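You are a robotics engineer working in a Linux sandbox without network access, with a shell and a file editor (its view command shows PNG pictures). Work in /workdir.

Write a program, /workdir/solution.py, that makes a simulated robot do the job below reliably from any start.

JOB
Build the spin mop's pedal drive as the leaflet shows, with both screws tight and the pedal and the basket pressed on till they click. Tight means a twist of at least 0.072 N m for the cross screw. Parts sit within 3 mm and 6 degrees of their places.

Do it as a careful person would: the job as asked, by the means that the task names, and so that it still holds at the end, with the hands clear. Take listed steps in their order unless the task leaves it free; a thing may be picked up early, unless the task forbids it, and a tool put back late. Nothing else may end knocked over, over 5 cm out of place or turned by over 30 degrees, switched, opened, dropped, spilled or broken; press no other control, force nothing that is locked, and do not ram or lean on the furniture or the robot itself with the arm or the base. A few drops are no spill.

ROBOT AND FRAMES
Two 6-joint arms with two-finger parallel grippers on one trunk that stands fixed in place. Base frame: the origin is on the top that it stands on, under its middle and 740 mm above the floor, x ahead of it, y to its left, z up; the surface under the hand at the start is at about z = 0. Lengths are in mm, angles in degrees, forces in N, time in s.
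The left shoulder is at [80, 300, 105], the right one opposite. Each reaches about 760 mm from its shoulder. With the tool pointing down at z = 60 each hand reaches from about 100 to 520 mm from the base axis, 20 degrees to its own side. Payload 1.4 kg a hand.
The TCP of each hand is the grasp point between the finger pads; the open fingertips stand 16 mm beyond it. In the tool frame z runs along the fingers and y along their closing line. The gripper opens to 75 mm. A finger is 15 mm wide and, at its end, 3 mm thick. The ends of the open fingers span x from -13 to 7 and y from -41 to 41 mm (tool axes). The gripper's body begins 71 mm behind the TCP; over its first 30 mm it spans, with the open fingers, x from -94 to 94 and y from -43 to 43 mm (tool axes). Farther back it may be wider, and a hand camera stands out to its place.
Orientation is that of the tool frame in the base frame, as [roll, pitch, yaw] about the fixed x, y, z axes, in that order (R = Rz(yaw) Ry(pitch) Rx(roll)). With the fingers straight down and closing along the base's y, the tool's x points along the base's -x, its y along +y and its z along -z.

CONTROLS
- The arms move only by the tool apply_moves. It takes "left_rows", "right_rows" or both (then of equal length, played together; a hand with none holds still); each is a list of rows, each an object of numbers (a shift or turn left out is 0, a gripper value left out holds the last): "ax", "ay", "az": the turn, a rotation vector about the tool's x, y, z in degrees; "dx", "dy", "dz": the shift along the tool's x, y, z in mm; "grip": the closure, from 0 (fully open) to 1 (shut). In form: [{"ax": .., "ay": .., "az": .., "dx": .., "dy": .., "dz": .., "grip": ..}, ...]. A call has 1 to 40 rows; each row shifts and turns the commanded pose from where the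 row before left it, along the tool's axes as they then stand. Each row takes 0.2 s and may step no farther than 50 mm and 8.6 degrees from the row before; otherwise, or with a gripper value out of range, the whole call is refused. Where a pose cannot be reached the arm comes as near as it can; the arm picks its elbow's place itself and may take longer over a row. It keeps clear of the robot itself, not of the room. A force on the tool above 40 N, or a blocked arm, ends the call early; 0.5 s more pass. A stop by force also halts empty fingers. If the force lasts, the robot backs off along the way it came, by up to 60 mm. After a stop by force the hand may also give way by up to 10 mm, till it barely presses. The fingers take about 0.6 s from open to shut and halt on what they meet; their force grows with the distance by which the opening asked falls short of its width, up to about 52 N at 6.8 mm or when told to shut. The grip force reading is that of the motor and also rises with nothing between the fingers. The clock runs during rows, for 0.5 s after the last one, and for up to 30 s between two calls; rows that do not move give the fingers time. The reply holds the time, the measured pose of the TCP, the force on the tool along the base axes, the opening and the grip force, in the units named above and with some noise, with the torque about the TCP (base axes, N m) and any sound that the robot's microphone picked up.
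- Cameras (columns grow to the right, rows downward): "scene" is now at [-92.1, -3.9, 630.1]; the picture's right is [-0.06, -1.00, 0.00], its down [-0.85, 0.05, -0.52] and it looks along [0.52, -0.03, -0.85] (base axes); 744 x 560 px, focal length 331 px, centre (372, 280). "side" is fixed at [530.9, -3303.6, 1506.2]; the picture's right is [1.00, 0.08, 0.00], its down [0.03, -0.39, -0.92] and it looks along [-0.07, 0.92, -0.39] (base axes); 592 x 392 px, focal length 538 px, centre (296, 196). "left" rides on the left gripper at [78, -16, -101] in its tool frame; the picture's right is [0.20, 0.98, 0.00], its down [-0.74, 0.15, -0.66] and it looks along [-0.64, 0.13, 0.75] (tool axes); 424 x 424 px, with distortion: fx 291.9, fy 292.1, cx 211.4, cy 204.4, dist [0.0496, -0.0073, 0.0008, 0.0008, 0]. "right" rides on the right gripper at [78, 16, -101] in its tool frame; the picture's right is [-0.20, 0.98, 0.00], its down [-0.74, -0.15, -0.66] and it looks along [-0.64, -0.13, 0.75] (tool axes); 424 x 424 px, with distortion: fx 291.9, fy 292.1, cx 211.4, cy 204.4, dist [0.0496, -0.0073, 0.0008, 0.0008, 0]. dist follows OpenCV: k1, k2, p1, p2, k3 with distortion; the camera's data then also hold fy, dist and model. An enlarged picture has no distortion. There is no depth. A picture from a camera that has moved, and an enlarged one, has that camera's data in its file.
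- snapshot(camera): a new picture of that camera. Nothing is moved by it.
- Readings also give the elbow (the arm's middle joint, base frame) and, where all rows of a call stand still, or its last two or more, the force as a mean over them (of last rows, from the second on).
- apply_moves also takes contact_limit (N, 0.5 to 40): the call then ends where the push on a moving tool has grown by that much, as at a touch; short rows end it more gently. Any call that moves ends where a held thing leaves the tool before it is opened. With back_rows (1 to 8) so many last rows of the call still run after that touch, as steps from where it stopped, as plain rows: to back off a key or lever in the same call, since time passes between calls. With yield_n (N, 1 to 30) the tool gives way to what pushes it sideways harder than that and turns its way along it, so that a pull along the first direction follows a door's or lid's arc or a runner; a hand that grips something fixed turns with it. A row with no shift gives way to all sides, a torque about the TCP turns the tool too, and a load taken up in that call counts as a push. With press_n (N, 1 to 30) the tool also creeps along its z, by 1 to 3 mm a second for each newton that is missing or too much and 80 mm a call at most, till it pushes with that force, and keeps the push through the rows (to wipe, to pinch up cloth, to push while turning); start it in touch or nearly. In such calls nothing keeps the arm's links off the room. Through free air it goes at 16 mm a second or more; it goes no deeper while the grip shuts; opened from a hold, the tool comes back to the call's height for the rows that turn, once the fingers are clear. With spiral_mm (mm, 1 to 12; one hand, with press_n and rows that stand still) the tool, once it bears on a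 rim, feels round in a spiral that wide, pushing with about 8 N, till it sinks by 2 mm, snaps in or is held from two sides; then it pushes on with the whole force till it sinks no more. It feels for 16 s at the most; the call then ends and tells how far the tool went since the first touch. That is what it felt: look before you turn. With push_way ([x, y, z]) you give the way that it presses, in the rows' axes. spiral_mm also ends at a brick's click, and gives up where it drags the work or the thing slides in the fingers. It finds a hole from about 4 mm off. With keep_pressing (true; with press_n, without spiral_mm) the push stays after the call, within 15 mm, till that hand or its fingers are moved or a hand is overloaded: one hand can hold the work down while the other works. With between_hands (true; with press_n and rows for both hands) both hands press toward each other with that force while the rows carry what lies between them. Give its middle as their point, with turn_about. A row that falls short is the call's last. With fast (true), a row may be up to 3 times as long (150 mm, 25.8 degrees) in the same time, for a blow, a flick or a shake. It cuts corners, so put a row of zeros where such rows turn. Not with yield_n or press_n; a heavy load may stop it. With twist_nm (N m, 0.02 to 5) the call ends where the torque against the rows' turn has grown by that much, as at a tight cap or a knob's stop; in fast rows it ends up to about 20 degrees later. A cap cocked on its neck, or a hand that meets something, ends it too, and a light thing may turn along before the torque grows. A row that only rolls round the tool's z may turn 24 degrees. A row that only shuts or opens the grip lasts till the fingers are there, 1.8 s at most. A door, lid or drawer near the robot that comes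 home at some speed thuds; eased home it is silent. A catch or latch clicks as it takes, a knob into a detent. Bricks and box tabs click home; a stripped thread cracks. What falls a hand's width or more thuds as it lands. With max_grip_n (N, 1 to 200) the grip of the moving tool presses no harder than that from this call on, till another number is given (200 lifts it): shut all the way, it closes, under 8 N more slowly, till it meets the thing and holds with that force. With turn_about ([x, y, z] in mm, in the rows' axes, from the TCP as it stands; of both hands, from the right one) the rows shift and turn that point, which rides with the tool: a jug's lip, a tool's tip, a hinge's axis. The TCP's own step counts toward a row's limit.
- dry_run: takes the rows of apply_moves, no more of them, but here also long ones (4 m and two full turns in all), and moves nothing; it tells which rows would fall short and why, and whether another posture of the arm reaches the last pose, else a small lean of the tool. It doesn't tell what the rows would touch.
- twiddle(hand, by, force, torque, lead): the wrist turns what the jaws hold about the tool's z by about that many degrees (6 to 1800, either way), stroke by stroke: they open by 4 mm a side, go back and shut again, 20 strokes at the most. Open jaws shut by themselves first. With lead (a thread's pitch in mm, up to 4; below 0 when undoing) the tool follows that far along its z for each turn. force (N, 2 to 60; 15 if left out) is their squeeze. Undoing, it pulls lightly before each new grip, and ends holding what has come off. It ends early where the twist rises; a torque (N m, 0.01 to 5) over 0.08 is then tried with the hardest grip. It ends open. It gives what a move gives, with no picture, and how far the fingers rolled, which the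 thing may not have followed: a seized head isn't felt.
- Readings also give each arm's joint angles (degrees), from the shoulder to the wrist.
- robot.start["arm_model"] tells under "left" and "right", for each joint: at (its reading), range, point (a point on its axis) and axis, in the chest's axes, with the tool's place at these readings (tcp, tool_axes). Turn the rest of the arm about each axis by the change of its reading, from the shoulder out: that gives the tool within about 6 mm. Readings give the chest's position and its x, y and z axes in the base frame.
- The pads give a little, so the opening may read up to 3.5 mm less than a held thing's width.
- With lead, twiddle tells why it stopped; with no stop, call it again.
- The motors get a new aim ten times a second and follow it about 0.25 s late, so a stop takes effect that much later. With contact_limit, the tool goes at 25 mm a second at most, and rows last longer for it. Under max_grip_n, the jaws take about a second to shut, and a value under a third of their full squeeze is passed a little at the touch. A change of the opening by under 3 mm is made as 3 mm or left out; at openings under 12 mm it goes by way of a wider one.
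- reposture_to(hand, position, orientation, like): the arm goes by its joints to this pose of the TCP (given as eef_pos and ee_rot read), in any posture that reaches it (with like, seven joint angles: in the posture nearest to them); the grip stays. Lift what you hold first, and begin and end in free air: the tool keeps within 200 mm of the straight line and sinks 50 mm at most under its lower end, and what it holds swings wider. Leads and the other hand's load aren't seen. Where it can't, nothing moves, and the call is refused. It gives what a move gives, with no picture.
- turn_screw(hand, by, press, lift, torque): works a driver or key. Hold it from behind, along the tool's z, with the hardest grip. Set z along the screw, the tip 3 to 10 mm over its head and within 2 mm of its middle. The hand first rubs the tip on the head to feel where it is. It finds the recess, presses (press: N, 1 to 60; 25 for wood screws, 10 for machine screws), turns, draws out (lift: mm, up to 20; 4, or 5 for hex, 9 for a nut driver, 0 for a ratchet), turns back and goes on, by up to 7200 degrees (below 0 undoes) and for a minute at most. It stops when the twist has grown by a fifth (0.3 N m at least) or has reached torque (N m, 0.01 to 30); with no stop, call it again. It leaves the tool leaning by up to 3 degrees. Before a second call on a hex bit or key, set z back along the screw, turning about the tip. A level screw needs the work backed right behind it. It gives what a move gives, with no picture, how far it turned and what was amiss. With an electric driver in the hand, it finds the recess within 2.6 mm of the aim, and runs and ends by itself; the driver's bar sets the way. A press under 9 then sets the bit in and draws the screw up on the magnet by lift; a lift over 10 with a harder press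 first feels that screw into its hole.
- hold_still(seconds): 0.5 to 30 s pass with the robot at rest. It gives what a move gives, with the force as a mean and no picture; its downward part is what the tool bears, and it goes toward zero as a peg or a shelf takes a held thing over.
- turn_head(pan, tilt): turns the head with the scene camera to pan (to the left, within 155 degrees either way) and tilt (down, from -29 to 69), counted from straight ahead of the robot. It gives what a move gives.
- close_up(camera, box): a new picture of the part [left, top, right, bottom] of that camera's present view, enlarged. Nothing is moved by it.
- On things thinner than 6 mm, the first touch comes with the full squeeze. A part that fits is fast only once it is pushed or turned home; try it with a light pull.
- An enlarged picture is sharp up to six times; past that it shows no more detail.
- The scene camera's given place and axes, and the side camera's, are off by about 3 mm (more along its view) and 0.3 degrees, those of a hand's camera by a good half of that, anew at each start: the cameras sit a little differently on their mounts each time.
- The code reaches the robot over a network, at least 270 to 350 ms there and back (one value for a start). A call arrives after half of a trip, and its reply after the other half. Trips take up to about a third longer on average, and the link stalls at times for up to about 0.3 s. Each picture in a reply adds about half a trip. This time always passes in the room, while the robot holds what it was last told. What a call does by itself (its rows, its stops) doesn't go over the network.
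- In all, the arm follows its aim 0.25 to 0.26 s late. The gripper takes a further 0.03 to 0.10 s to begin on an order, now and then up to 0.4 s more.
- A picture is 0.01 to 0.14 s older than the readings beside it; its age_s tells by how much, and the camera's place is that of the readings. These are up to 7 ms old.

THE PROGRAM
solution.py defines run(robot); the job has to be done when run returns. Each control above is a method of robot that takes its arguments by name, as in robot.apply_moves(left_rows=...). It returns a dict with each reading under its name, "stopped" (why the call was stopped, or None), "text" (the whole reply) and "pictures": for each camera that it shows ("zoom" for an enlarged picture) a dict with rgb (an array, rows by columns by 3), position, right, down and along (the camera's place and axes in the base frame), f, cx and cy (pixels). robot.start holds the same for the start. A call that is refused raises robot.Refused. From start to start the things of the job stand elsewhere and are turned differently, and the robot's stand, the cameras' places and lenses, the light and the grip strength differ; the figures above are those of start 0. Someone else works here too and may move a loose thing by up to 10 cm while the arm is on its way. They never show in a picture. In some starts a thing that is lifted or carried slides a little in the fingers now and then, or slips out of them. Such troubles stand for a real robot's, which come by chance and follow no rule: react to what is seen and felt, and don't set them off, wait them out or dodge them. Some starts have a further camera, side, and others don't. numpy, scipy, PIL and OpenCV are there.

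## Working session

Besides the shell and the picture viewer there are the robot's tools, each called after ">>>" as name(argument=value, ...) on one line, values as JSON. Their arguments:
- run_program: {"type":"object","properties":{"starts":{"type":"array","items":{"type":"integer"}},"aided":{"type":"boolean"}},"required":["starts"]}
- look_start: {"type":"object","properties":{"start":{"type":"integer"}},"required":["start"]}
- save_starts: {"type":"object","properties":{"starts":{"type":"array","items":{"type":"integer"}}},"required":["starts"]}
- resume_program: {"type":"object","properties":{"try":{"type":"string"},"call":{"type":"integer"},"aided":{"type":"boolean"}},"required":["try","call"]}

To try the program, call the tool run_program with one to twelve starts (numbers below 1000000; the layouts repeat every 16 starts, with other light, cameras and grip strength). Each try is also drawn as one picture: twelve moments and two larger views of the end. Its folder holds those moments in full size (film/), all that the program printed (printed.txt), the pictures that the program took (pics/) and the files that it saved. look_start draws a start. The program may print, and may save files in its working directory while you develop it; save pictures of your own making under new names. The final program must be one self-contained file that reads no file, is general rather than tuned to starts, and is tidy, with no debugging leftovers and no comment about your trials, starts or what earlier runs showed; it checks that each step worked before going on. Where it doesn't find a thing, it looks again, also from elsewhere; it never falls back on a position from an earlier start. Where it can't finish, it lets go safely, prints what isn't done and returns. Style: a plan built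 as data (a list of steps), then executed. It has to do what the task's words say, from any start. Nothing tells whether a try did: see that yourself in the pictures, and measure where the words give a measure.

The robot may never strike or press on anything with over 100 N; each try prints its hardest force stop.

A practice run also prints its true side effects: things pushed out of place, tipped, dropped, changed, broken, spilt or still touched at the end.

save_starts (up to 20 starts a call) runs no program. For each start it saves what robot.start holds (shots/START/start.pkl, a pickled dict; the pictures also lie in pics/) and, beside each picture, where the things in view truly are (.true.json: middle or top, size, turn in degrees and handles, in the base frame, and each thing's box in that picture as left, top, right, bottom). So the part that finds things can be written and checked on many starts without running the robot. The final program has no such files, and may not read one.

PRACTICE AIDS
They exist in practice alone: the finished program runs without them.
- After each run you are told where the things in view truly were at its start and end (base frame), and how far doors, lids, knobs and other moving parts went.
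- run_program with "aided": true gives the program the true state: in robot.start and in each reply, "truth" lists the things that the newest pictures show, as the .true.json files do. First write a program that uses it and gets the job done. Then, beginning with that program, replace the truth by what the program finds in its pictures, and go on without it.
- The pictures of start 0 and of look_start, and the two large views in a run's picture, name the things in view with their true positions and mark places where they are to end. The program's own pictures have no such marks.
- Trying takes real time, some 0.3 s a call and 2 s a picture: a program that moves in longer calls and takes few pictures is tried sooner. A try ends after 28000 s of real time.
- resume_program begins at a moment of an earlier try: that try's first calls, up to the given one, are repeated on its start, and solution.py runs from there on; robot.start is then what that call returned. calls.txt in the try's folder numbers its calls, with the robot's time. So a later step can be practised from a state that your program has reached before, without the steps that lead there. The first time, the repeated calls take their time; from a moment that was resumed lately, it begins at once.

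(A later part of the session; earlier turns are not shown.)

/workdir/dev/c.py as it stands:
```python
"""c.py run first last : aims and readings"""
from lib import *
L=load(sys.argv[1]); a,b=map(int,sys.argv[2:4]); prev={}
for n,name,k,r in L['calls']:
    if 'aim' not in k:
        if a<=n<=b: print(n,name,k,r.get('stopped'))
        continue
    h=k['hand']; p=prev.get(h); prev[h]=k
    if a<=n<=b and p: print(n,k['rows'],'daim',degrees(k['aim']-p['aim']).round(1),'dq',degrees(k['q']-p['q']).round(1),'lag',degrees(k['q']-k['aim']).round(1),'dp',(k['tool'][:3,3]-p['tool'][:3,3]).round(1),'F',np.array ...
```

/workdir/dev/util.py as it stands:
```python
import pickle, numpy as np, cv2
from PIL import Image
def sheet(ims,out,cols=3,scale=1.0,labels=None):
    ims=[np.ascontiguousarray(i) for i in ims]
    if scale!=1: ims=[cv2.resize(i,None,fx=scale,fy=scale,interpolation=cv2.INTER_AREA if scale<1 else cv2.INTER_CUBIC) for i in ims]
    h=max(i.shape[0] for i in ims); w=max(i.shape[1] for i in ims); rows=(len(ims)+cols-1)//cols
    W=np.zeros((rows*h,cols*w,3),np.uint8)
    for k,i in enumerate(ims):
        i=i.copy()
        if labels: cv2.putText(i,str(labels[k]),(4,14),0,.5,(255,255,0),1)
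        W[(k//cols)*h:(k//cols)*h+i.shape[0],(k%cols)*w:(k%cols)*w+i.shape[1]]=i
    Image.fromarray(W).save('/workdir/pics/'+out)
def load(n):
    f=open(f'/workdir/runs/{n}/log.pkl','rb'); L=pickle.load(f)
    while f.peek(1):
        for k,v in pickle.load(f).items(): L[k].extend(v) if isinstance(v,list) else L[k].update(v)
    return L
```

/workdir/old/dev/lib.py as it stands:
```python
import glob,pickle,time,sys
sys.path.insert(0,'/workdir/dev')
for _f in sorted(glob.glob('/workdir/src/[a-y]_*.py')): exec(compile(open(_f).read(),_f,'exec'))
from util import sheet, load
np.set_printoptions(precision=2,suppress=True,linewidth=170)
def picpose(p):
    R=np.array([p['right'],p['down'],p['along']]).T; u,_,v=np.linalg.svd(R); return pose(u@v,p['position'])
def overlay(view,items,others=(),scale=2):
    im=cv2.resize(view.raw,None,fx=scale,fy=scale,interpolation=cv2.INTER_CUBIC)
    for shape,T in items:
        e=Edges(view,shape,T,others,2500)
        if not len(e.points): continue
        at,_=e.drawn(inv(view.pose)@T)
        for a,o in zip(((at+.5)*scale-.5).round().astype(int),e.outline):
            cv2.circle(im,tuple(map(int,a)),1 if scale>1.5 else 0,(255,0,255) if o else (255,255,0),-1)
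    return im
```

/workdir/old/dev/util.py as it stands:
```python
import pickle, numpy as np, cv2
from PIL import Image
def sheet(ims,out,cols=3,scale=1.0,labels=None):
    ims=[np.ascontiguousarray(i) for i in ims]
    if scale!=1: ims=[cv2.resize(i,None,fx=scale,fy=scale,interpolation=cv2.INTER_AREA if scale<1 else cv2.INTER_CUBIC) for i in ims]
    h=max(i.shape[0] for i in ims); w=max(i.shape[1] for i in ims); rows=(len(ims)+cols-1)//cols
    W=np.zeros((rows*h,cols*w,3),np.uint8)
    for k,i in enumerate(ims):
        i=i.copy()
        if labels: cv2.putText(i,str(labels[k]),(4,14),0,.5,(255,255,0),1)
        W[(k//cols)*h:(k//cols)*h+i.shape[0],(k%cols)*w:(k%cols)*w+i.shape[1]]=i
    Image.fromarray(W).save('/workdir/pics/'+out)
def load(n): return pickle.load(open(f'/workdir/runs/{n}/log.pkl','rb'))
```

```bash
cd /workdir/dev && sed -n 211,277p ../runs/042_start24/log.txt | cut -c1-170; python c.py 042_start24 440 500 | cut -c1-210
```

```text
[432 833s] === STATE 9 screw 1
[436 845s]   fit left cover 1.00/0.99 sh0.34 d [ 0.4  1.8 -0. ] r [ 1.3 -0.   0.8]
[438 853s]   fit left cover 1.00/0.99 sh0.36 d [0.4 0.2 0. ] r [ 0.8 -0.2  0.1]
[441 863s] settled after 3
[450 878s] pinch -2.6380639260318546 [-0.19  0.56  2.14] 8.2
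[457 897s] stroke 4.32 (301, -87.0, [401.0, 93.0, 39.0])
[460 907s]   fit left cover 0.99/0.93 sh0.36 d [-2.3 -2.6  0.3] r [ 0.9 -0.2  0.1]
[461 910s] settled after 1
[471 929s] pinch -2.6879622213915084 [-0.52  0.62  2.34] 8.2
[478 948s] stroke 3.84 (86, -86.0, [400.0, 90.0, 38.0])
[481 958s]   fit left cover 1.00/0.97 sh0.36 d [-0.5 -1.4  0.7] r [ 0.7 -0.2 -0.3]
[485 969s] settled after 4
[495 990s] pinch -3.115341705307486 [-0.1  -0.01  2.79] 7.8
[501 1009s] stroke 3.3599999999999994 (236, -87.0, [401.0, 90.0, 38.0])
[504 1019s]   fit left cover 1.00/0.94 sh0.36 d [-0.7 -0.2  0.4] r [ 0.8 -0.1 -0.7]
[507 1028s] settled after 3
[517 1045s] pinch -3.1788032866034115 [ 0.02 -0.41  2.62] 8.2
[521 1059s] stroke 2.879999999999999 (23, -87.0, [401.0, 89.0, 37.0])
[524 1069s]   fit left cover 0.99/0.97 sh0.33 d [-0.7  0.3  0.8] r [ 0.6 -0.3 -0.2]
[526 1076s] settled after 2
[536 1103s] pinch -3.127152757637809 [0.05 0.24 2.3 ] 8.3
[541 1122s] stroke 2.3999999999999986 (173, -88.0, [400.0, 89.0, 37.0])
[544 1132s]   fit left cover 1.00/0.95 sh0.36 d [-0.5 -0.7  0.5] r [ 0.7 -0.2 -0. ]
[545 1137s] settled after 1
[555 1154s] pinch -2.8338816930047273 [-0.17 -0.57  2.32] 7.8
[559 1166s] stroke 1.9199999999999982 (324, -88.0, [400.0, 89.0, 36.0])
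[562 1176s]   fit left cover 1.00/0.95 sh0.34 d [-0.3 -0.4  0.7] r [ 0.7 -0.3 -0.2]
[566 1187s] settled after 4
[576 1204s] pinch -3.2169179855393466 [-0.61 -0.82  2.54] 8.2
[580 1216s] stroke 1.4399999999999977 (111, -88.0, [400.0, 89.0, 36.0])
[583 1226s]   fit left cover 1.00/0.94 sh0.36 d [ 0.3 -1.7  0.9] r [ 0.7 -0.3 -0.7]
[584 1230s] settled after 1
[595 1248s] pinch -3.59924207947725 [-0.96 -0.73  3.12] 8.3
[598 1254s]   fit left cover 0.99/0.96 sh0.56 d [0.8 2.2 0.6] r [-0.  -0.1  0.7]
[600 1257s]   fit left cover 1.00/0.96 sh0.61 d [ 0.2 -0.5  0.8] r [-0.2  0.  -0.1]
[602 1260s]   fit left cover 0.96/0.97 sh0.48 d [1.  0.7 0.9] r [-0.4 -0.1  0.5]
[604 1262s]   fit left cover 0.92/0.92 sh0.40 d [1.1 0.8 3.2] r [-0.4 -1.5  0.3]
[606 1265s]   fit left cover 0.99/0.98 sh0.39 d [-2.8 -1.3  0.8] r [-0.3  0.  -0.8]
[609 1270s] stroke 0.9600000000000009 (47, -88.0, [401.0, 88.0, 35.0])
[612 1280s]   fit left cover 1.00/0.97 sh0.34 d [-0.7 -0.8  0.7] r [ 0.5 -0.4 -0. ]
[614 1286s] settled after 2
[624 1303s] pinch -3.036398628592565 [ 0.31 -1.    2.52] 7.8
[626 1305s]   fit left cover 1.00/0.94 sh0.31 d [ 0.7  1.2 -0.3] r [ 0.9  0.8 -0.2]
[628 1308s]   fit left cover 1.00/0.95 sh0.29 d [0.4 0.2 0.6] r [ 0.2  0.5 -0.4]
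[630 1310s]   fit left cover 1.00/0.94 sh0.30 d [-0.1 -0.3  1.2] r [ 0.1 -0.2 -0.2]
[632 1313s]   fit left cover 1.00/0.97 sh0.31 d [0.9 0.3 1.2] r [ 0.  -0.1 -0.1]
[634 1316s]   fit left cover 0.99/0.93 sh0.50 d [ 1.  -0.6  0.5] r [ 0.2 -0.4 -0.6]
[636 1319s]   fit left cover 0.99/0.96 sh0.60 d [-0.4 -1.7  1.3] r [-0.2  0.1 -0.6]
[638 1322s]   fit left cover 0.99/0.99 sh0.54 d [-0.1  0.5  0.9] r [-0.2 -0.2  0.1]
[640 1324s]   fit left cover 0.99/0.99 sh0.38 d [-0.2 -0.2  0.8] r [-0.1  0.   0.4]
[642 1327s]   fit left cover 0.99/0.98 sh0.58 d [-1.4  0.1  0.8] r [-0.3 -0.1  0.3]
[648 1338s] stroke 0.48000000000000576 (195, -90.0, [402.0, 86.0, 35.0])
[651 1347s]   fit left cover 1.00/0.97 sh0.35 d [-2.3 -0.7  0.5] r [ 0.7 -0.2  0.2]
[652 1351s] settled after 1
[663 1369s] pinch -3.028814950518644 [-1.65  0.31  2.25] 8.2
[665 1371s]   fit left cover 1.00/0.99 sh0.29 d [ 0.4  1.7 -0.5] r [1.2 0.8 1.1]
[667 1374s]   fit left cover 1.00/0.97 sh0.29 d [ 0.6 -0.1  0.1] r [0.8 0.4 0.1]
[669 1377s]   fit left cover 1.00/0.92 sh0.30 d [-0.5 -0.1  0.8] r [ 0.2 -0.3 -0.3]
[671 1380s]   fit left cover 1.00/0.96 sh0.31 d [ 0.5 -0.1  0.7] r [ 0.1 -0.5 -0.1]
[673 1382s]   fit left cover 0.99/0.97 sh0.49 d [0.4 0.3 0.8] r [ 0.1 -0.3  0.1]
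[674 1385s] down 0.16000000000000902
[680 1398s] stroke 0.16000000000000902 (76, -89.0, [400.0, 88.0, 34.0])
[681 1398s]   fit left cover 0.99/0.97 sh0.62 d [ 0.4 -0.6  1.1] r [-0.2  0.  -0.3]
[688 1410s]   fit left cover 1.00/0.91 sh0.37 d [-0.4  0.2 -0.9] r [ 0.2 -0.6  0.3]
[689 1410s]   fit left screw 1 0.95/0.92 sh0.73 d [ 0.8 -1.1 -0. ] r [-0.5  0.9 -0.2]
[689 1410s] gap [ 0.82 -0.28  0.59]
[689 1410s] === STATE 10 screw 2
440 7 daim [-0.1  0.   0.2 -0.3  0.  -0. ] dq [ 0.1  0.1 -0.  -0.5 -0.1 -0.2] lag [ 0.1  0.2 -0.1 -0.2 -0.1 -0.2] dp [ 1.7 -1.1 -0.2] F [-0. -0.  1.] w 19.0
441 7 daim [ 0.1  0.1 -0.  -0.3  0.6 -0.2] dq [-0.  -0.1  0.   0.   0.5  0. ] lag [-0.  -0.  -0.   0.1 -0.1  0. ] dp [ 0.6  1.4 -0.1] F [-1.  0. -1.] w 19.0
442 3 daim [-0.   1.1  0.   0.1 -0.4  0. ] dq [-0.1  0.2  0.1 -0.3  0.  -0. ] lag [-0.1 -1.   0.1 -0.3  0.3 -0. ] dp [ 0.6 -0.3 -1.5] F [-0.  0.  1.] w 19.0
443 3 daim [ 0.   0.9 -0.1  0.1 -0.   0. ] dq [ 0.   1.  -0.1  0.1 -0.1  0. ] lag [-0.1 -0.8  0.1 -0.4  0.2  0. ] dp [-0.7  0.2 -6.3] F [0. 0. 2.] w 19.0
444 3 daim [-0.   0.9  0.  -0.   0.  -0. ] dq [ 0.1  1.1  0.   0.3 -0.2  0. ] lag [-0.  -0.6  0.1 -0.1 -0.   0. ] dp [-2.   0.5 -7.3] F [-5.  2.  1.] w 19.0
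445 3 daim [-0.   0.3 -0.  -0.1  0.1 -0. ] dq [-0.1 -0.1  0.1 -0.1  0.2  0.1] lag [-0.1 -1.   0.3 -0.   0.1  0.1] dp [ 0.   0.6 -0.3] F [-4.  2.  1.] w 19.0
446 3 daim [ 0.1  0.3 -0.1  0.  -0.1 -0. ] dq [ 0.1  0.2 -0.3  0.3 -0.  -0.1] lag [-0.1 -1.1  0.   0.2  0.2  0. ] dp [-0.  -0.1 -0. ] F [-2.  1.  1.] w 19.0
447 3 daim [-0.   0.3  0.2 -0.1  0.   0. ] dq [-0.  0. -0. -0. -0.  0.] lag [-0.1 -1.3 -0.2  0.3  0.1 -0. ] dp [ 0.1 -0.1 -0.1] F [1. 0. 3.] w 19.0
448 3 daim [ 0.   0.3  0.   0.   0.  -0. ] dq [-0.  0. -0. -0. -0.  0.] lag [-0.1 -1.5 -0.2  0.3  0.1  0. ] dp [ 0.1 -0.  -0.1] F [-1.  1.  3.] w 19.0
449 1 daim [-0.1 -1.6 -0.2  0.3  0.1  0. ] dq [ 0.  -0.1 -0.   0.1 -0.1 -0. ] lag [ 0.  -0.  -0.   0.2 -0.1 -0. ] dp [-0.3 -0.2  0.5] F [-0. -0. -0.] w 19.0
450 1 daim [0. 0. 0. 0. 0. 0.] dq [-0.  0. -0. -0. -0.  0.] lag [-0.   0.  -0.1  0.1 -0.1 -0. ] dp [ 0.2 -0.1 -0. ] F [0. 0. 0.] w 8.2
451 36 daim [ -12.1   -3.1    3.9   -5.2   -2.1 -204.1] dq [ -12.1   -2.3    3.5   -5.    -1.  -203.7] lag [-0.   0.8 -0.5  0.3  1.   0.4] dp [ 0.6 -0.5 -0.3] F [ 6. -4.  2.] w 8.0
452 1 daim [-0.   0.7 -0.5  0.3  1.   0.4] dq [-0.   0.1  0.   0.   0.2  0. ] lag [-0.1  0.1 -0.   0.1  0.2  0. ] dp [ 0.2  0.4 -0.2] F [-1.  1. -0.] w 8.0
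453 1 daim [0. 0. 0. 0. 0. 0.] dq [-0.1  0.  -0.1 -0.2  0.1  0.1] lag [-0.1  0.2 -0.1 -0.1  0.3  0.1] dp [ 0.7 -0.9  0.2] F [ 0.  1. -0.] w 20.0
454 3 daim [ 0.  -1.9  0.   0.   0.   0. ] dq [ 0.1 -1.4  0.1  0.1 -0.3 -0.1] lag [-0.   0.7  0.  -0.  -0.  -0. ] dp [-0.2 -0.9  8.3] F [ 4. -3.  0.] w 20.0
455 3 daim [ 0.  -0.2  0.   0.   0.   0. ] dq [-0.   0.  -0.1  0.2  0.  -0. ] lag [-0.   0.9 -0.1  0.2  0.  -0.1] dp [-0.1  0.1  0.2] F [ 1. -0. -2.] w 20.0
456 3 daim [ 0. -0.  0.  0.  0.  0.] dq [0. 0. 0. 0. 0. 0.] lag [-0.   1.  -0.1  0.2  0.  -0.1] dp [0. 0. 0.] F [ 1. -1. -1.] w 20.0
457 3 daim [ 0.  -0.1  0.   0.   0.   0. ] dq [ 0.  -0.1  0.   0.2  0.   0.1] lag [ 0.   1.  -0.   0.3  0.  -0. ] dp [-0.6  0.5  0.5] F [ 1. -1. -2.] w 20.0
458 reposture_to {'hand': 'left', 'position': [399.8, 92.9, 62.4], 'orientation': [177.7, 2.6, 45.2]} None
459 37 daim [ 12.    1.5  -3.    5.2   1.1 204.3] dq [ 12.2   1.2  -3.2   4.9   1.1 203.9] lag [ 0.2  0.7 -0.2  0.  -0.  -0.4] dp [0.  2.1 6.3] F [2. 0. 0.] w 20.0
461 7 daim [ 0.2  0.6 -0.2  0.1 -1.  -0.4] dq [ 0.   0.   0.  -0.1 -1.2  0.1] lag [ 0.   0.1  0.1 -0.1 -0.3  0. ] dp [-1.3 -3.3  0.8] F [ 2. -1.  1.] w 20.0
462 3 daim [ 0.   1.2  0.  -0.2 -0.3  0.1] dq [ 0.   0.9 -0.1  0.  -0.  -0. ] lag [ 0.  -0.2 -0.   0.2  0.  -0.1] dp [-0.4  0.1 -5.4] F [-3.  1. -2.] w 20.0
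463 3 daim [-0.   0.9  0.  -0.   0.   0. ] dq [ 0.   0.5  0.  -0.2  0.  -0. ] lag [ 0.  -0.6  0.  -0.   0.  -0.1] dp [ 0.3  0.2 -3.4] F [-2.  1.  1.] w 20.0
464 3 daim [-0.   0.9 -0.   0.1 -0.   0. ] dq [-0.   1.   0.1  0.2  0.1  0. ] lag [ 0.  -0.5  0.1  0.1  0.1 -0.1] dp [-1.5  0.9 -6.8] F [-3.  2. -0.] w 20.0
465 3 daim [ 0.   0.3 -0.  -0.1 -0.  -0. ] dq [ 0.   0.   0.  -0.1 -0.   0.1] lag [ 0.  -0.7  0.1  0.1  0.1 -0.1] dp [ 0.1 -0.1 -0.3] F [-2.  2. -0.] w 20.0
466 3 daim [-0.   0.3 -0.   0.   0.  -0. ] dq [-0.1  0.1 -0.1  0.   0.  -0. ] lag [-0.  -1.   0.1  0.1  0.1 -0.1] dp [ 0.2 -0.1 -0.1] F [-0. -0.  3.] w 20.0
467 3 daim [ 0.   0.3  0.  -0.  -0.   0. ] dq [ 0.   0.3 -0.5  0.5  0.  -0. ] lag [-0.  -0.9 -0.4  0.6  0.1 -0.1] dp [ 0.1  0.  -0.1] F [-2.  1.  2.] w 20.0
468 3 daim [-0.   0.2  0.2 -0.1 -0.   0. ] dq [ 0.  -0.1  0.1 -0.1  0.   0.1] lag [-0.  -1.2 -0.5  0.6  0.2 -0. ] dp [ 0.   0.1 -0. ] F [ 2. -2.  3.] w 20.0
469 3 daim [-0.   0.2 -0.   0.  -0.  -0. ] dq [-0.   0.1 -0.2  0.2 -0.  -0.1] lag [-0.  -1.4 -0.6  0.7  0.2 -0.1] dp [ 0.  -0.1  0.1] F [-2.  2.  4.] w 20.0
470 1 daim [-0.  -1.5 -0.7  0.7  0.2 -0.1] dq [-0.  -0.1 -0.   0.1 -0.   0. ] lag [-0.   0.1  0.   0.1 -0.   0. ] dp [-0.1  0.1  0.4] F [-1.  1.  2.] w 20.2
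471 1 daim [0. 0. 0. 0. 0. 0.] dq [ 0.1 -0.1  0.1 -0.2 -0.1  0. ] lag [ 0.1  0.   0.1 -0.1 -0.1  0. ] dp [ 0.  -0.2 -0.1] F [-1.  0.  0.] w 8.2
472 36 daim [ -12.6   -4.3    5.6   -7.3   -0.  -203.6] dq [ -12.8   -3.4    5.    -6.9    0.9 -202.9] lag [-0.1  0.9 -0.5  0.2  0.8  0.7] dp [ 1.5  0.2 -0.4] F [ 4. -3.  0.] w 8.2
473 1 daim [-0.1  0.8 -0.5  0.3  0.8  0.7] dq [-0.1  0.1 -0.   0.   0.2  0.1] lag [-0.1  0.2  0.  -0.   0.2  0. ] dp [ 0.   0.2 -0.1] F [-2.  2.  0.] w 8.2
474 1 daim [0. 0. 0. 0. 0. 0.] dq [-0.  -0.  -0.1  0.  -0.  -0.1] lag [-0.1  0.2 -0.1  0.   0.2 -0. ] dp [ 0.2 -0.5  0.4] F [-2.  2. -2.] w 20.2
475 3 daim [ 0. -2.  0.  0.  0.  0.] dq [ 0.1 -1.3  0.  -0.  -0.2 -0. ] lag [-0.   0.9 -0.  -0.   0.  -0. ] dp [ 0.5 -1.1  8.2] F [ 2.  0. -1.] w 20.2
476 3 daim [ 0.  -0.1  0.   0.   0.   0. ] dq [ 0. -0.  0. -0. -0. -0.] lag [-0.   1.  -0.  -0.   0.  -0.1] dp [-0.  0.  0.] F [ 1. -1. -0.] w 20.2
477 3 daim [ 0.  -0.1  0.   0.   0.   0. ] dq [-0.   0.  -0.   0.2  0.  -0.1] lag [-0.1  1.1 -0.   0.2  0.  -0.1] dp [-0.4  0.4  0. ] F [-1.  0. -1.] w 20.2
478 3 daim [ 0.  -0.1  0.   0.   0.   0. ] dq [ 0.2 -0.4 -0.1 -0.2 -0.1 -0.1] lag [ 0.2  0.9 -0.1 -0.  -0.1 -0.2] dp [ 0.8 -0.9  2.6] F [-1. -2. -1.] w 20.2
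479 reposture_to {'hand': 'left', 'position': [400.5, 91.4, 64.5], 'orientation': [176.3, 1.8, 45.6]} None
480 37 daim [ 12.1   2.2  -4.    6.5   0.2 203.7] dq [ 12.2   2.3  -4.6   6.7   0.2 203.7] lag [ 0.2  0.9 -0.7  0.2 -0.  -0.2] dp [-1.2  0.7  5.3] F [ 1.  0. -0.] w 20.2
482 7 daim [ 0.2  0.8 -0.6  0.2 -0.2 -0.2] dq [ 0.   0.1  0.1  0.1 -0.4  0.2] lag [ 0.   0.2 -0.   0.1 -0.2  0.2] dp [-0.9 -0.7 -0.3] F [0. 0. 0.] w 20.2
483 7 daim [ 0.   0.1  0.1  0.1 -0.2  0.2] dq [ 0.1 -0.   0.2 -0.1 -0.  -0.1] lag [ 0.1  0.2  0.1 -0.  -0.  -0. ] dp [-0.2  0.6 -0.7] F [1. 0. 0.] w 20.2
484 7 daim [ 0.1 -0.   0.2 -0.2 -0.  -0.1] dq [ 0.1  0.   0.2 -0.5 -0.  -0. ] lag [ 0.1  0.2  0.1 -0.3 -0.   0. ] dp [ 1.5  0.3 -0.9] F [ 2. -1. -0.] w 20.2
485 7 daim [ 0.1  0.   0.2 -0.3 -0.3 -0. ] dq [ 0.1 -0.   0.2  0.1 -0.5  0. ] lag [ 0.1  0.1  0.1  0.1 -0.2  0.1] dp [-1.2 -0.5 -0.1] F [ 4. -1.  1.] w 20.2
486 3 daim [ 0.1  1.2  0.2 -0.3 -0.4  0. ] dq [-0.1  0.6  0.  -0.   0.  -0. ] lag [-0.1 -0.4 -0.1  0.4  0.2  0. ] dp [-0.4  0.2 -4.3] F [-6.  2. -2.] w 20.2
487 3 daim [ 0.1  0.9 -0.   0.  -0.   0. ] dq [ 0.   0.6  0.1 -0.2 -0.   0. ] lag [-0.1 -0.7  0.   0.1  0.2  0.1] dp [ 0.2 -0.1 -4. ] F [-2.  1.  0.] w 20.2
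488 3 daim [-0.   0.9 -0.   0.1  0.  -0. ] dq [ 0.   0.8  0.1 -0.  -0.2 -0.2] lag [-0.1 -0.7  0.1 -0.   0.1 -0.1] dp [-1.2  0.1 -5.8] F [-1.  1.  1.] w 20.2
489 3 daim [-0.   0.3 -0.1  0.   0.1  0.1] dq [ 0.  -0.1  0.1 -0.2  0.   0.1] lag [-0.1 -1.1  0.3 -0.2  0.  -0.1] dp [ 0.2  0.  -0.2] F [-2.  0.  1.] w 20.2
490 3 daim [-0.   0.2 -0.1  0.1 -0.  -0. ] dq [-0.   0.3 -0.5  0.5  0.  -0. ] lag [-0.1 -1.  -0.1  0.2  0.  -0. ] dp [ 0.1  0.  -0.1] F [-1.  0.  2.] w 20.2
491 3 daim [ 0.   0.2  0.2 -0.2 -0.   0. ] dq [-0.  -0.1  0.1 -0.2  0.   0. ] lag [-0.1 -1.3 -0.2  0.3  0.1  0. ] dp [ 0.1  0.  -0.1] F [-1.  0.  4.] w 20.2
492 3 daim [ 0.   0.2 -0.1  0.1 -0.  -0. ] dq [ 0.1  0.2 -0.3  0.3 -0.1 -0.1] lag [-0.  -1.4 -0.4  0.5  0.  -0.1] dp [-0.  -0.2 -0.1] F [-3.  2.  3.] w 20.2
493 3 daim [-0.   0.2  0.1 -0.1  0.   0. ] dq [-0.1  0.  -0.  -0.  -0.   0.1] lag [-0.1 -1.6 -0.6  0.6  0.  -0. ] dp [ 0.2 -0.1 -0.1] F [-1.  1.  5.] w 20.2
494 1 daim [-0.1 -1.8 -0.5  0.6  0.  -0.1] dq [ 0.1 -0.1  0.  -0.  -0.1 -0.1] lag [ 0.1  0.1 -0.1 -0.  -0.1 -0.1] dp [0.1 0.2 0.6] F [ 5. -3.  1.] w 20.2
495 1 daim [0. 0. 0. 0. 0. 0.] dq [-0.  -0.   0.1 -0.3 -0.   0. ] lag [ 0.1  0.   0.  -0.3 -0.1 -0. ] dp [ 0.6 -0.4 -0.2] F [-1. -1.  2.] w 7.8
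496 36 daim [ -12.6   -3.2    4.1   -6.     0.3 -203.7] dq [ -12.5   -2.4    3.6   -5.8    1.2 -203.4] lag [ 0.1  0.8 -0.4 -0.1  0.7  0.3] dp [ 3.5  1.6 -0.1] F [ 5. -3.  1.] w 7.8
497 1 daim [ 0.1  0.6 -0.3 -0.1  0.7  0.2] dq [-0.   0.1 -0.1  0.1  0.1  0. ] lag [-0.   0.3 -0.2  0.1  0.1  0.1] dp [ 0.  -0.  -0.1] F [ 1. -0.  1.] w 7.8
498 1 daim [0. 0. 0. 0. 0. 0.] dq [-0.  -0.1  0.2 -0.7  0.1 -0.1] lag [-0.1  0.2  0.  -0.6  0.2  0. ] dp [ 1.7 -1.1  0.1] F [ 1. -1.  1.] w 19.8
499 3 daim [ 0.  -2.1  0.   0.   0.   0. ] dq [ 0.1 -1.2  0.1  0.4 -0.1 -0. ] lag [-0.   1.   0.2 -0.2  0.1 -0. ] dp [-1.1  0.5  7.4] F [-1.  1. -2.] w 19.8
500 3 daim [ 0.  -0.2  0.   0.   0.   0. ] dq [-0.  -0.2  0.2  0.1  0.   0. ] lag [-0.   1.   0.3 -0.1  0.1 -0. ] dp [-0.9  0.7  0.4] F [ 0. -1. -2.] w 19.8
```

```bash
cd /workdir/dev && sed -n 343,375p ../runs/042_start24/log.txt | cut -c1-200; echo ...; sed -n 482,530p ../runs/042_start24/log.txt | cut -c1-200; echo ...;  sed -n 665,724p ../runs/042_start24/log.txt | grep -v "fit " | cut -c1-200; grep -n "SCREW_\|PAD_X\b.*=\|TIP\b.*=" ../src/[a-g]*.py | head
```

```text
[917 1890s] === STATE 11 screwdriver
[917 1890s] screwdriver direct 9.083365158566561 relay 12.369350120137025
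[921 1901s]   fit right screwdriver 0.73/0.70 sh0.74 d [-1.2 -3.   8.6] r [-2.9  0.9  1.1]
[921 1901s]   fit right screwdriver 0.76/0.78 sh0.74 d [-0.2  0.3  6.8] r [-4.8  2.  -0.2]
[921 1901s]   fit right screwdriver 0.87/0.86 sh0.75 d [-1.6 -1.3  2.7] r [-0.2  0.5  1. ]
[923 1905s]   fit right screwdriver 0.91/0.91 sh0.75 d [-1.   1.1  1. ] r [-0.4  0.3  0.2]
[925 1911s] settled after 2
[930 1919s] pick short -0.8673440059163209 miss [1.21 0.27 1.26]
[931 1921s] closed 32.6
[933 1923s]   fit right screwdriver (held) 0.85/0.88 sh0.78 d [ 0.1 -0.3 -2.2] r [-4.2  0.6 -0.1]
[937 1936s]   fit right screwdriver (held) 0.56/0.57 sh0.31 d [-0.5 -1.4 -0.1] r [-0.   4.6  0.1]
[938 1936s]   fit right screwdriver (held) 0.59/0.60 sh0.30 d [-2.2 -3.5  6.6] r [-7.9  0.9 -1.3]
[939 1936s]   fit left cover 0.95/0.95 sh0.89 d [ 1.1 -1.4  1.7] r [-0.5 -0.2 -0. ]
[940 1936s]   fit left cover 0.90/0.94 sh0.89 d [-0.  -0.   0.6] r [-0.2 -0.1 -0. ]
[941 1936s]   fit left screw 1 0.90/0.87 sh0.74 d [ 1.1 -0.6 -0. ] r [ 0.3  0.1 -0. ]
[941 1936s]   bit 0.88 [ 0.24 -2.03  0.07]
[941 1936s] === STATE screw 1 up
[944 1945s]   fit left cover 0.93/0.92 sh0.89 d [-0.1  0.   0.6] r [-0.2 -0.1 -0. ]
[945 1945s]   fit left screw 1 0.79/0.85 sh0.74 d [ 1.1 -0.6 -0. ] r [ 0.3  0.1 -0. ]
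[945 1945s]   bit 0.74 [-0.39  0.63  0.01]
[950 1954s]   fit left cover 0.93/0.94 sh0.89 d [-0.1  0.2  0.6] r [-0.2 -0.1  0. ]
[951 1954s]   fit left screw 1 0.87/0.83 sh0.74 d [ 1.2 -0.6 -0. ] r [ 0.3  0.1 -0. ]
[951 1954s]   bit 0.89 [-0.15  1.58  1.43]
[955 1961s]   fit left cover 0.88/0.91 sh0.89 d [-0.1  0.1  0.6] r [-0.2 -0.1 -0. ]
[956 1961s]   fit left screw 1 0.90/0.88 sh0.74 d [ 1.2 -0.6 -0. ] r [ 0.4  0.1 -0. ]
[956 1961s]   bit 0.87 [-0.32  1.85  0.  ]
[969 1995s] settled after 13
[973 2001s]   bit 0.84 [-0.24  1.95 -0.74]
[973 2001s] engage [-1.31 -0.  ] felt [ 0.65  0.2  -0.78]
[975 2003s]   fit left cover 0.94/0.93 sh0.89 d [-0.   0.3  0.6] r [-0.3 -0.1  0. ]
[975 2003s] drive 11 -0.03675400230693218 -0.13546992236219862 [ 0.41 -1.31 -1.78] [-1.6  0.1  9.2] (52, -89.0, [394.0, 94.0, 34.0])
[977 2006s]   fit left cover 0.87/0.92 sh0.89 d [0.  0.1 0.6] r [-0.3 -0.1  0. ]
[977 2006s] drive 11 -0.06664100487138458 -0.02124921245212821 [-0.42 -0.8  -2.71] [3.9 1.9 9.3] (52, -89.0, [394.0, 94.0, 34.0])
...
[1198 2402s] TROUBLE the bit does not find the recess of screw 1
[1201 2408s] screwdriver direct 7.557653353674621 relay inf
[1207 2421s]   fit right screwdriver (held) 0.56/0.63 sh0.48 d [ 1.5 -0.7 -4.1] r [0.7 7.6 0.4]
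[1208 2421s]   fit right screwdriver (held) 0.63/0.66 sh0.47 d [ 1.5 -0.6 -4.6] r [-1.2  7.8  0.6]
[1209 2421s]   fit left cover 0.89/0.95 sh0.91 d [-0.2  0.5 -0.7] r [ 0.   0.2 -0.1]
[1210 2421s]   fit left cover 0.92/0.95 sh0.90 d [ 0.1 -0.  -0.1] r [-0.2  0.1 -0. ]
[1211 2421s]   fit left screw 1 0.80/0.86 sh0.76 d [-0.3 -0.1 -0. ] r [ 0.2  0.2 -0. ]
[1211 2421s]   bit 0.82 [-2.82 15.71 -0.  ]
[1211 2421s] === STATE screw 1 up
[1216 2434s]   fit left cover 0.90/0.94 sh0.90 d [ 0.1  0.1 -0.2] r [-0.2  0.1  0. ]
[1217 2434s]   fit left screw 1 0.74/0.81 sh0.76 d [-0.4 -0.2 -0. ] r [ 0.2  0.2 -0. ]
[1217 2434s]   bit 0.86 [-1.1   0.75  0.01]
[1223 2443s]   fit left cover 0.88/0.94 sh0.90 d [ 0.1  0.2 -0.2] r [-0.2  0.1 -0. ]
[1224 2443s]   fit left screw 1 0.77/0.78 sh0.76 d [-0.3 -0.2 -0. ] r [ 0.2  0.2 -0. ]
[1224 2443s]   bit 0.87 [ 1.31 -1.68 -0.81]
[1228 2451s]   fit left cover 0.89/0.95 sh0.90 d [-0.   0.1 -0.2] r [-0.2  0.1 -0. ]
[1229 2451s]   fit left screw 1 0.78/0.84 sh0.75 d [-0.3 -0.2 -0.1] r [ 0.2  0.3 -0. ]
[1229 2451s]   bit 0.85 [-0.34  0.14 -0.01]
[1236 2470s] settled after 7
[1245 2484s]   bit 0.86 [-1.19  1.02  1.96]
[1245 2484s] engage [-1.67 -0.68] felt [-0.64  0.49 -3.47]
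[1251 2492s]   fit left cover 0.92/0.95 sh0.89 d [ 0.7 -0.4 -0.2] r [-0.2  0.1 -0.4]
[1252 2492s]   fit left screw 1 0.81/0.90 sh0.74 d [-0.3 -0.2 -0. ] r [ 0.2  0.2 -0. ]
[1252 2492s]   bit 0.87 [-0.57  0.59 -0.02]
[1266 2529s] settled after 13
[1270 2534s]   bit 0.81 [-0.21  1.34 -0.04]
[1270 2534s] engage [-0.12 -1.06] felt [ 1.23 -0.86 -1.51]
[1272 2537s]   fit left cover 0.93/0.94 sh0.90 d [-0.2 -0.5 -0.2] r [-0.2  0.2  0. ]
[1272 2537s] drive 11 -0.013652917969745345 -0.17561164045134262 [-0.13 -1.12 -4.75] [-1.5 -0.5  9.1] (283, -89.0, [394.0, 93.0, 34.0])
[1274 2540s]   fit left cover 0.93/0.94 sh0.90 d [ 0.   0.1 -0.3] r [-0.3  0.2 -0.1]
[1274 2540s] drive 11 0.05356839253913112 0.1531102087003698 [-0.36 -0.57 -5.21] [1.3 1.4 9.9] (284, -90.0, [394.0, 93.0, 34.0])
[1276 2543s]   fit left cover 0.92/0.96 sh0.91 d [-1.3  0.7 -0.3] r [-0.3  0.1 -1. ]
[1276 2543s] drive 11 1.0228127270112777 0.18229796071026655 [-1.06 -1.32 -6.34] [2.6 1.2 9.7] (276, -90.0, [394.0, 93.0, 34.0])
[1278 2546s]   fit left cover 0.93/0.94 sh0.93 d [-9.7  4.6 -0.3] r [-0.3  0.1 -6.9]
[1278 2546s] drive 11 7.968712201734069 0.20138960189678073 [-1.63 -1.68 -6.92] [2.8 1.3 8.7] (275, -97.0, [393.0, 93.0, 34.0])
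[1282 2554s] === STATE 12 screwdriver
[1282 2554s] screwdriver direct 8.215503095431545 relay inf
[1287 2565s]   fit right screwdriver (held) 0.59/0.59 sh0.40 d [-0.4 -2.7 -1.2] r [-0.1  1.3 -0.9]
[1288 2565s]   fit right screwdriver (held) 0.62/0.63 sh0.36 d [ 0.9 -0.4 -7.6] r [-6.3  4.6  1.2]
[1289 2565s]   fit left cover 0.96/0.97 sh0.89 d [0.2 0.2 0.2] r [ 0.  -0.  -0.1]
[1290 2565s]   fit left cover 0.97/0.98 sh0.89 d [ 0.1  0.  -0. ] r [-0.2  0.1  0. ]
[1291 2565s]   fit left screw 2 0.80/0.85 sh0.78 d [-0.2 -1.2 -0.1] r [ 0.2  0.3 -0. ]
[1291 2565s]   bit 0.87 [-0.38 13.69 -0.31]
[1291 2565s] === STATE screw 2 up
[1293 2572s]   fit left cover 0.96/0.98 sh0.91 d [ 0.   0.1 -0.1] r [-0.2  0.1  0. ]
[1294 2572s]   fit left screw 2 0.79/0.82 sh0.78 d [-0.1 -1.1 -0. ] r [ 0.2  0.2 -0. ]
[1294 2572s]   bit 0.75 [-0.74  0.12 -0.  ]
[1300 2582s]   fit left cover 0.97/0.97 sh0.91 d [ 0.   0.2 -0.1] r [-0.2  0.1 -0. ]
[1301 2582s]   fit left screw 2 0.89/0.84 sh0.78 d [-0.1 -1.2 -0.1] r [ 0.2  0.3 -0. ]
...
[1566 3028s] engage [-1.24  4.54] felt [-1.59  2.47 -0.83]
[1571 3034s]   bit 0.73 [ 1.   -0.22  0.01]
[1576 3048s] settled after 5
[1583 3058s]   bit 0.74 [-0.89  0.65  1.25]
[1583 3058s] engage [-1.11 -1.09] felt [-0.61 -0.11 -2.74]
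[1589 3065s]   bit 0.72 [-1.2   0.35  0.01]
[1590 3070s] settled after 1
[1595 3076s]   bit 0.81 [1.15 0.32 0.49]
[1595 3076s] engage [ 0.37 -0.03] felt [ 0.88 -1.12 -1.98]
[1597 3079s] drive 11 -0.0631892926251375 -0.05287651464791965 [-0.29 -1.09 -4.23] [1.8 2.  9. ] (9, -99.0, [329.0, 106.0, 34.0])
[1599 3082s] drive 11 -0.17506266660345363 0.023540433690070025 [-0.2  -1.8  -5.96] [3.3 2.5 9.3] (10, -99.0, [329.0, 106.0, 34.0])
[1601 3085s] drive 11 -0.15153341123709102 0.09368721865009863 [-0.2 -1.9 -6.7] [2.2 1.5 8.4] (6, -99.0, [329.0, 106.0, 34.0])
[1603 3088s] drive 11 -0.0800407440109745 0.11669161383264233 [ 0.88 -2.05 -6.87] [2.3 2.9 8.2] (358, -99.0, [329.0, 106.0, 34.0])
[1605 3091s] drive 11 1.9575998015667775 0.14290267238897708 [ 1.09 -3.09 -6.64] [1.8 1.5 7.5] (352, -101.0, [328.0, 104.0, 34.0])
[1607 3094s] drive 11 5.048385125533788 0.24261551534058448 [ 1.36 -3.71 -6.34] [ 1.  -0.3  7.9] (347, -104.0, [328.0, 103.0, 34.0])
[1609 3096s] drive 11 11.392076434250972 0.24053047389105964 [ 0.76 -5.79 -4.84] [ 2.1 -0.9  8.9] (346, -111.0, [327.0, 101.0, 34.0])
[1613 3107s] === STATE 13 screwdriver
[1613 3107s] screwdriver direct 0.6691254822850193 relay inf
[1626 3133s] === STATE 14 pedal
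[1628 3133s] pedal direct 2.3195914028818376 relay inf
[1633 3145s] settled after 0
[1638 3154s] pick short 0.7600988772997219 miss [-0.58  0.86 -1.  ]
[1639 3155s] closed 30.7
[1644 3163s] pedal right tilt 16.879177724692333 q [ 59.  36. -22. -27.   6.   7.]
[1653 3186s] settled after 7
[1653 3186s] lined up 9 [ 1.9 -0.  19.4 -0.  -0.9 -0. ]
[1657 3192s] sunk 4.0 [-0.8  0.8  3.3  0.4  1.1 -0.1] [-1.  -2.7 -0.9]
[1657 3192s] === STATE pedal on
[1661 3199s] sunk -3 [0.6 0.3 1.8 0.4 1.4 0. ] [-1.5 -2.1  5.5]
[1662 3201s] press 8 [-0.2  0.3  1.   0.1  0.3  0. ] [2.  3.9 9.9] False
[1663 3202s] press 12 [-0.4 -0.3  0.4 -0.1  0.1 -0.1] [ 0.4  0.6 11.7] False
[1664 3204s]   reply apply_moves {'heard': 'snap'}
[1664 3204s] press 16 [-1.3 -0.2 -1.1 -0.1  0.2 -0.1] [-0.3 -0.9 14.2] False
[1665 3206s] press 20 [-1.2 -0.2 -1.5 -0.2  0.3 -0.2] [ 0.8  1.4 19.7] False
[1666 3208s] press 24 [-2.1 -0.2 -2.7 -0.1  0.6 -0.1] [-0.6 -2.1 21.8] False
[1667 3210s] press 28 [-4.1 -0.2 -5.5 -0.2  1.2 -0.2] [ 1.   0.8 26.3] False
[1668 3212s] press 32 [-5.6  0.  -9.2 -0.1  1.8 -0. ] [ 0.   0.4 28. ] False
[1669 3214s] press 36 [-6.1 -0.2 -9.7 -0.2  1.8 -0.2] [ 0.3 -0.1 32.8] False
[1669 3214s] TROUBLE the pedal does not click
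../src/d_parts.py:8:SCREW_SHANK, SCREW_LENGTH, SCREW_LYING, SPRING_ON_REST = 14.0, 18.0, radians(80), 11.6
../src/d_parts.py:81:    return Shape([cone(0, 0, 1.45, 2.45, 0, 0.8, 16), cone(0, 0, 2.45, 2.45, 0.8, SCREW_SHANK, 16),
../src/d_parts.py:82:                  cone(0, 0, 4.62, 4.62, SCREW_SHANK, 17, 20), cone(0, 0, 4.62, 3.73, 17, SCREW_LENGTH, 20)], None, 0.5,
../src/d_parts.py:83:                 hole(0, 0, SCREW_LENGTH, 2.96))
../src/d_parts.py:117:TIP, PAD_X = 16.0, 1.0
../src/d_parts.py:149:        skew, slant = wrap(yaw, pi), np.clip((lean + SCREW_LYING) / 0.35, -1, 1)
../src/d_parts.py:150:        turned = turn(1, -SCREW_LYING) @ turn(2, skew) @ turn(0, tilt) @ turn(1, lean + SCREW_LYING) @ turn(2, yaw - skew) @ DOWN
../src/d_parts.py:211:        "screw": Kind(screw_shape(), 2 * pi, [post(4.6, SCREW_LENGTH)],
../src/d_parts.py:213:                      shift(z=3.6) @ spin(SCREW_LYING, 1) @ shift(z=-9)),
```

```bash
cd /workdir/dev && cat > t50.py <<'E'
from lib import *
L=load(sys.argv[1]); last=None
for n,T in L['truth']:
    c=[t for t in T if t['name']=='gear cover']; s=[t for t in T if t['name'].startswith('cross screw') and 'driver' not in t['name']]
    if n<360 or not c: continue
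    s=sorted(s,key=lambda t:-t['centre'][0])
    k=tuple((round((t['yaw']-c[0]['yaw'])%360/3)*3,t['centre'][2]) for t in s)
    if k!=last: print(n,k,end=' | ')
    last=k
E
python t50.py 042_start24; echo; tail -30 ../runs/042_start24/printed.txt; ls ../runs/042_start24
```

```text
360 ((351, 3.0),) | 364 ((132, 3.0), (351, 3.0)) | 376 ((129, 29.0), (351, 3.0)) | 378 ((294, 76.0), (351, 3.0)) | 381 ((297, 57.0), (351, 3.0)) | 395 ((300, 39.0), (351, 3.0)) | 399 ((351, 3.0),) | 414 ((351, 29.0),) | 416 ((357, 72.0),) | 417 ((300, 39.0), (357, 72.0)) | 419 ((300, 39.0), (357, 56.0)) | 431 ((300, 39.0), (12, 39.0)) | 432 ((12, 39.0),) | 436 ((300, 39.0), (12, 39.0)) | 460 ((87, 38.0), (9, 39.0)) | 481 ((237, 38.0), (12, 39.0)) | 504 ((24, 37.0), (9, 39.0)) | 524 ((174, 37.0), (12, 39.0)) | 544 ((324, 36.0), (12, 39.0)) | 562 ((111, 36.0), (12, 39.0)) | 583 ((258, 35.0), (9, 39.0)) | 598 ((135, 35.0), (9, 39.0)) | 600 ((111, 35.0), (9, 39.0)) | 602 ((87, 35.0), (9, 39.0)) | 604 ((63, 35.0), (9, 39.0)) | 606 ((48, 35.0), (9, 39.0)) | 612 ((48, 35.0), (12, 39.0)) | 626 ((24, 35.0), (12, 39.0)) | 628 ((0, 35.0), (12, 39.0)) | 630 ((336, 35.0), (12, 39.0)) | 632 ((312, 35.0), (12, 39.0)) | 634 ((291, 35.0), (12, 39.0)) | 636 ((267, 35.0), (12, 39.0)) | 638 ((243, 35.0), (12, 39.0)) | 640 ((219, 35.0), (12, 39.0)) | 642 ((195, 35.0), (12, 39.0)) | 665 ((171, 34.0), (9, 39.0)) | 667 ((147, 34.0), (12, 39.0)) | 669 ((123, 34.0), (12, 39.0)) | 671 ((99, 34.0), (12, 39.0)) | 673 ((75, 34.0), (12, 39.0)) | 681 ((54, 34.0), (12, 39.0)) | 711 ((51, 34.0), (156, 38.0)) | 729 ((54, 34.0), (306, 38.0)) | 746 ((51, 34.0), (90, 37.0)) | 766 ((54, 34.0), (237, 37.0)) | 783 ((54, 34.0), (24, 36.0)) | 803 ((54, 34.0), (171, 36.0)) | 821 ((54, 34.0), (321, 35.0)) | 834 ((54, 34.0), (195, 35.0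)) | 836 ((54, 34.0), (174, 35.0)) | 838 ((54, 34.0), (150, 35.0)) | 840 ((54, 34.0), (126, 35.0)) | 842 ((54, 34.0), (108, 35.0)) | 860 ((51, 34.0), (84, 35.0)) | 862 ((60, 35.0),) | 864 ((51, 34.0), (39, 35.0)) | 866 ((15, 35.0),) | 868 ((51, 34.0), (351, 35.0)) | 870 ((51, 34.0), (327, 35.0)) | 872 ((51, 34.0), (306, 35.0)) | 874 ((51, 34.0), (282, 35.0)) | 876 ((51, 34.0), (258, 35.0)) | 895 ((51, 34.0), (237, 34.0)) | 897 ((213, 34.0),) | 899 ((51, 34.0), (192, 34.0)) | 901 ((168, 34.0),) | 903 ((51, 34.0), (147, 34.0)) | 911 ((51, 34.0), (123, 34.0)) | 917 ((123, 34.0),) | 939 ((51, 34.0), (123, 34.0)) | 981 ((48, 34.0), (123, 34.0)) | 983 ((42, 34.0), (123, 34.0)) | 985 ((33, 34.0), (123, 34.0)) | 987 ((27, 34.0), (123, 34.0)) | 989 ((21, 34.0), (123, 34.0)) | 991 ((15, 34.0), (123, 34.0)) | 993 ((9, 34.0), (123, 34.0)) | 995 ((6, 34.0), (123, 34.0)) | 997 ((3, 34.0), (123, 34.0)) | 999 ((6, 34.0), (123, 34.0)) | 1001 ((3, 34.0), (123, 34.0)) | 1025 ((9, 34.0), (123, 34.0)) | 1027 ((0, 34.0), (123, 34.0)) | 1029 ((354, 34.0), (123, 34.0)) | 1031 ((345, 34.0), (123, 34.0)) | 1033 ((336, 34.0), (123, 34.0)) | 1035 ((330, 34.0), (123, 34.0)) | 1037 ((321, 34.0), (123, 34.0)) | 1039 ((315, 34.0), (123, 34.0)) | 1041 ((309, 34.0), (123, 34.0)) | 1043 ((306, 34.0), (123, 34.0)) | 1045 ((297, 34.0), (123, 34.0)) | 1047 ((291, 34.0), (123, 34.0)) | 1049 ((282, 34.0), (123, 34.0)) | 1181 ((285, 34.0), (123, 34.0)) | 1207 ((123, 34.0),) | 1209 ((285, 34.0), (123, 34.0)) | 1251 ((282, 34.0), (123, 34.0)) | 1274 ((285, 34.0), (123, 34.0)) | 1276 ((276, 34.0), (123, 34.0)) | 1287 ((123, 34.0),) | 1289 ((276, 34.0), (123, 34.0)) | 1443 ((276, 34.0), (120, 34.0)) | 1445 ((276, 34.0), (114, 34.0)) | 1447 ((276, 34.0), (108, 34.0)) | 1449 ((276, 34.0), (102, 34.0)) | 1451 ((276, 34.0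), (96, 34.0)) | 1453 ((276, 34.0), (90, 34.0)) | 1455 ((276, 34.0), (84, 34.0)) | 1457 ((276, 34.0), (78, 34.0)) | 1459 ((276, 34.0), (69, 34.0)) | 1461 ((276, 34.0), (63, 34.0)) | 1504 ((276, 34.0), (57, 34.0)) | 1506 ((276, 34.0), (51, 34.0)) | 1508 ((276, 34.0), (45, 34.0)) | 1510 ((276, 34.0), (39, 34.0)) | 1512 ((276, 34.0), (33, 34.0)) | 1514 ((276, 34.0), (30, 34.0)) | 1520 ((276, 34.0), (33, 34.0)) | 1522 ((276, 34.0), (24, 34.0)) | 1524 ((276, 34.0), (18, 34.0)) | 1528 ((276, 34.0), (9, 34.0)) | 1601 ((276, 34.0), (6, 34.0)) | 1603 ((276, 34.0), (357, 34.0)) | 1605 ((276, 34.0), (351, 34.0)) | 1607 ((276, 34.0), (348, 34.0)) | 1609 ((276, 34.0), (345, 34.0)) | 1616 ((345, 34.0),) | 1644 ((276, 34.0), (345, 34.0)) | 1676 ((339, 210.0),) | 1683 ((273, 212.0), (339, 210.0)) | 1684 ((339, 210.0),) | 1693 ((342, 205.0),) | 1701 ((342, 214.0),) | 1712 ((339, 213.0),) | 1715 ((345, 149.0),) | 1720 ((339, 217.0),) | 1723 ((345, 134.0),) | 1728 ((339, 218.0),) | 1732 ((270, 145.0), (345, 131.0)) | 1736 ((339, 212.0),) | 1740 ((345, 157.0),) | 1746 ((339, 219.0),) | 1750 ((345, 128.0),) | 1755 ((339, 217.0),) | 1758 ((345, 157.0),) | 1762 ((333, 209.0),) | 1765 ((312, 163.0),) | 1771 ((348, 47.0),) | 1774 ((348, 43.0),) | 1777 ((345, 43.0),) | 
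Trying to tighten screw 1: the bit does not find the recess of screw 1.
Trying to press the pedal on till it clicks: the pedal does not click.
Trying to press the pedal on till it clicks: the cover is not where it was seen.
GAVE UP at 14 the cover is nowhere to be seen
calls.txt
film
film.png
log.pkl
log.txt
pics
printed.txt
solution.py
```

```bash
cd /workdir/runs && for s in 19 22 23 24; do echo == $s; grep -h "STATE\|settled\|sunk\|pick short\|TROUBLE" 042_start$s/log.txt | sed -n 1,62p | awk '/STATE/{printf "\n%s %s %s: ",$2,$6,$7} /settled/{printf "s%s ",$5} /sunk/{printf "K "} /pick/{printf "P "} /TROUBLE/{printf "T! "}'; echo; done; cd ../dev; cat > t51.py <<'E'
from lib import *
import collections
for run in sys.argv[1:]:
    L=load(run); T=collections.Counter(); N=collections.Counter(); t=0
    for n,name,k,r in L['calls']:
        if n>432: break
        key=name if 'rows' not in k else {7:'settle7',3:'sink/rise3',1:'one',4:'four'}.get(k['rows'],'long' if k['rows']>12 else 'short')
        T[key]+=r['t']-t; N[key]+=1; t=r['t']
    print(run,{k:(N[k],round(v)) for k,v in T.items()})
E
python t51.py 042_start19 042_start23 042_start24
```

```text
== 19

170s] housing : s0 P 
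219s] bar : s3 P s4 K s4 K s1 K 
330s] spring : s1 P s1 K 
417s] yellow gear: s0 P s0 K K 
482s] spindle : s4 P s1 K K 
557s] white gear: s0 P s6 K K K K K T! 
701s] cover : s4 P s2 K K 
797s] screw 1: s3 P s1 P s3 K 
935s] screw 2: T! 
== 22

306s] housing : 
306s] bar : s3 P s12 K s9 K 
442s] spring : T! T! T! 
== 23

106s] housing : s6 P 
171s] bar : s4 P s4 K 
243s] spring : s0 P s7 K 
303s] yellow gear: s4 P T! 
== 24

102s] housing : 
102s] bar : s4 P s6 K s2 K 
211s] spring : s1 P s2 K 
279s] yellow gear: s1 P s5 K K 
363s] spindle : s7 P s7 K K 
464s] white gear: s2 P s6 K K 
548s] cover : s3 P s0 P s3 K K 
683s] screw 1: s1 P s4 K 
758s] screw 2: s3 P s4 K 
833s] screw 1: s3 s1 s4 s3 s2 s1 s4 s1 s2 s1 
1410s] screw 2: s1 
042_start19 {'reposture_to': (23, 78), 'short': (41, 128), 'long': (30, 233), 'settle7': (41, 122), 'sink/rise3': (122, 225), 'one': (30, 46), 'four': (2, 8), 'hold_still': (1, 6)}
042_start23 {'reposture_to': (30, 89), 'short': (46, 229), 'long': (18, 134), 'settle7': (30, 80), 'sink/rise3': (27, 46), 'one': (14, 20), 'hold_still': (1, 2)}
042_start24 {'reposture_to': (22, 93), 'short': (55, 186), 'long': (19, 101), 'settle7': (65, 182), 'sink/rise3': (122, 212), 'one': (36, 55), 'four': (1, 4)}
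```

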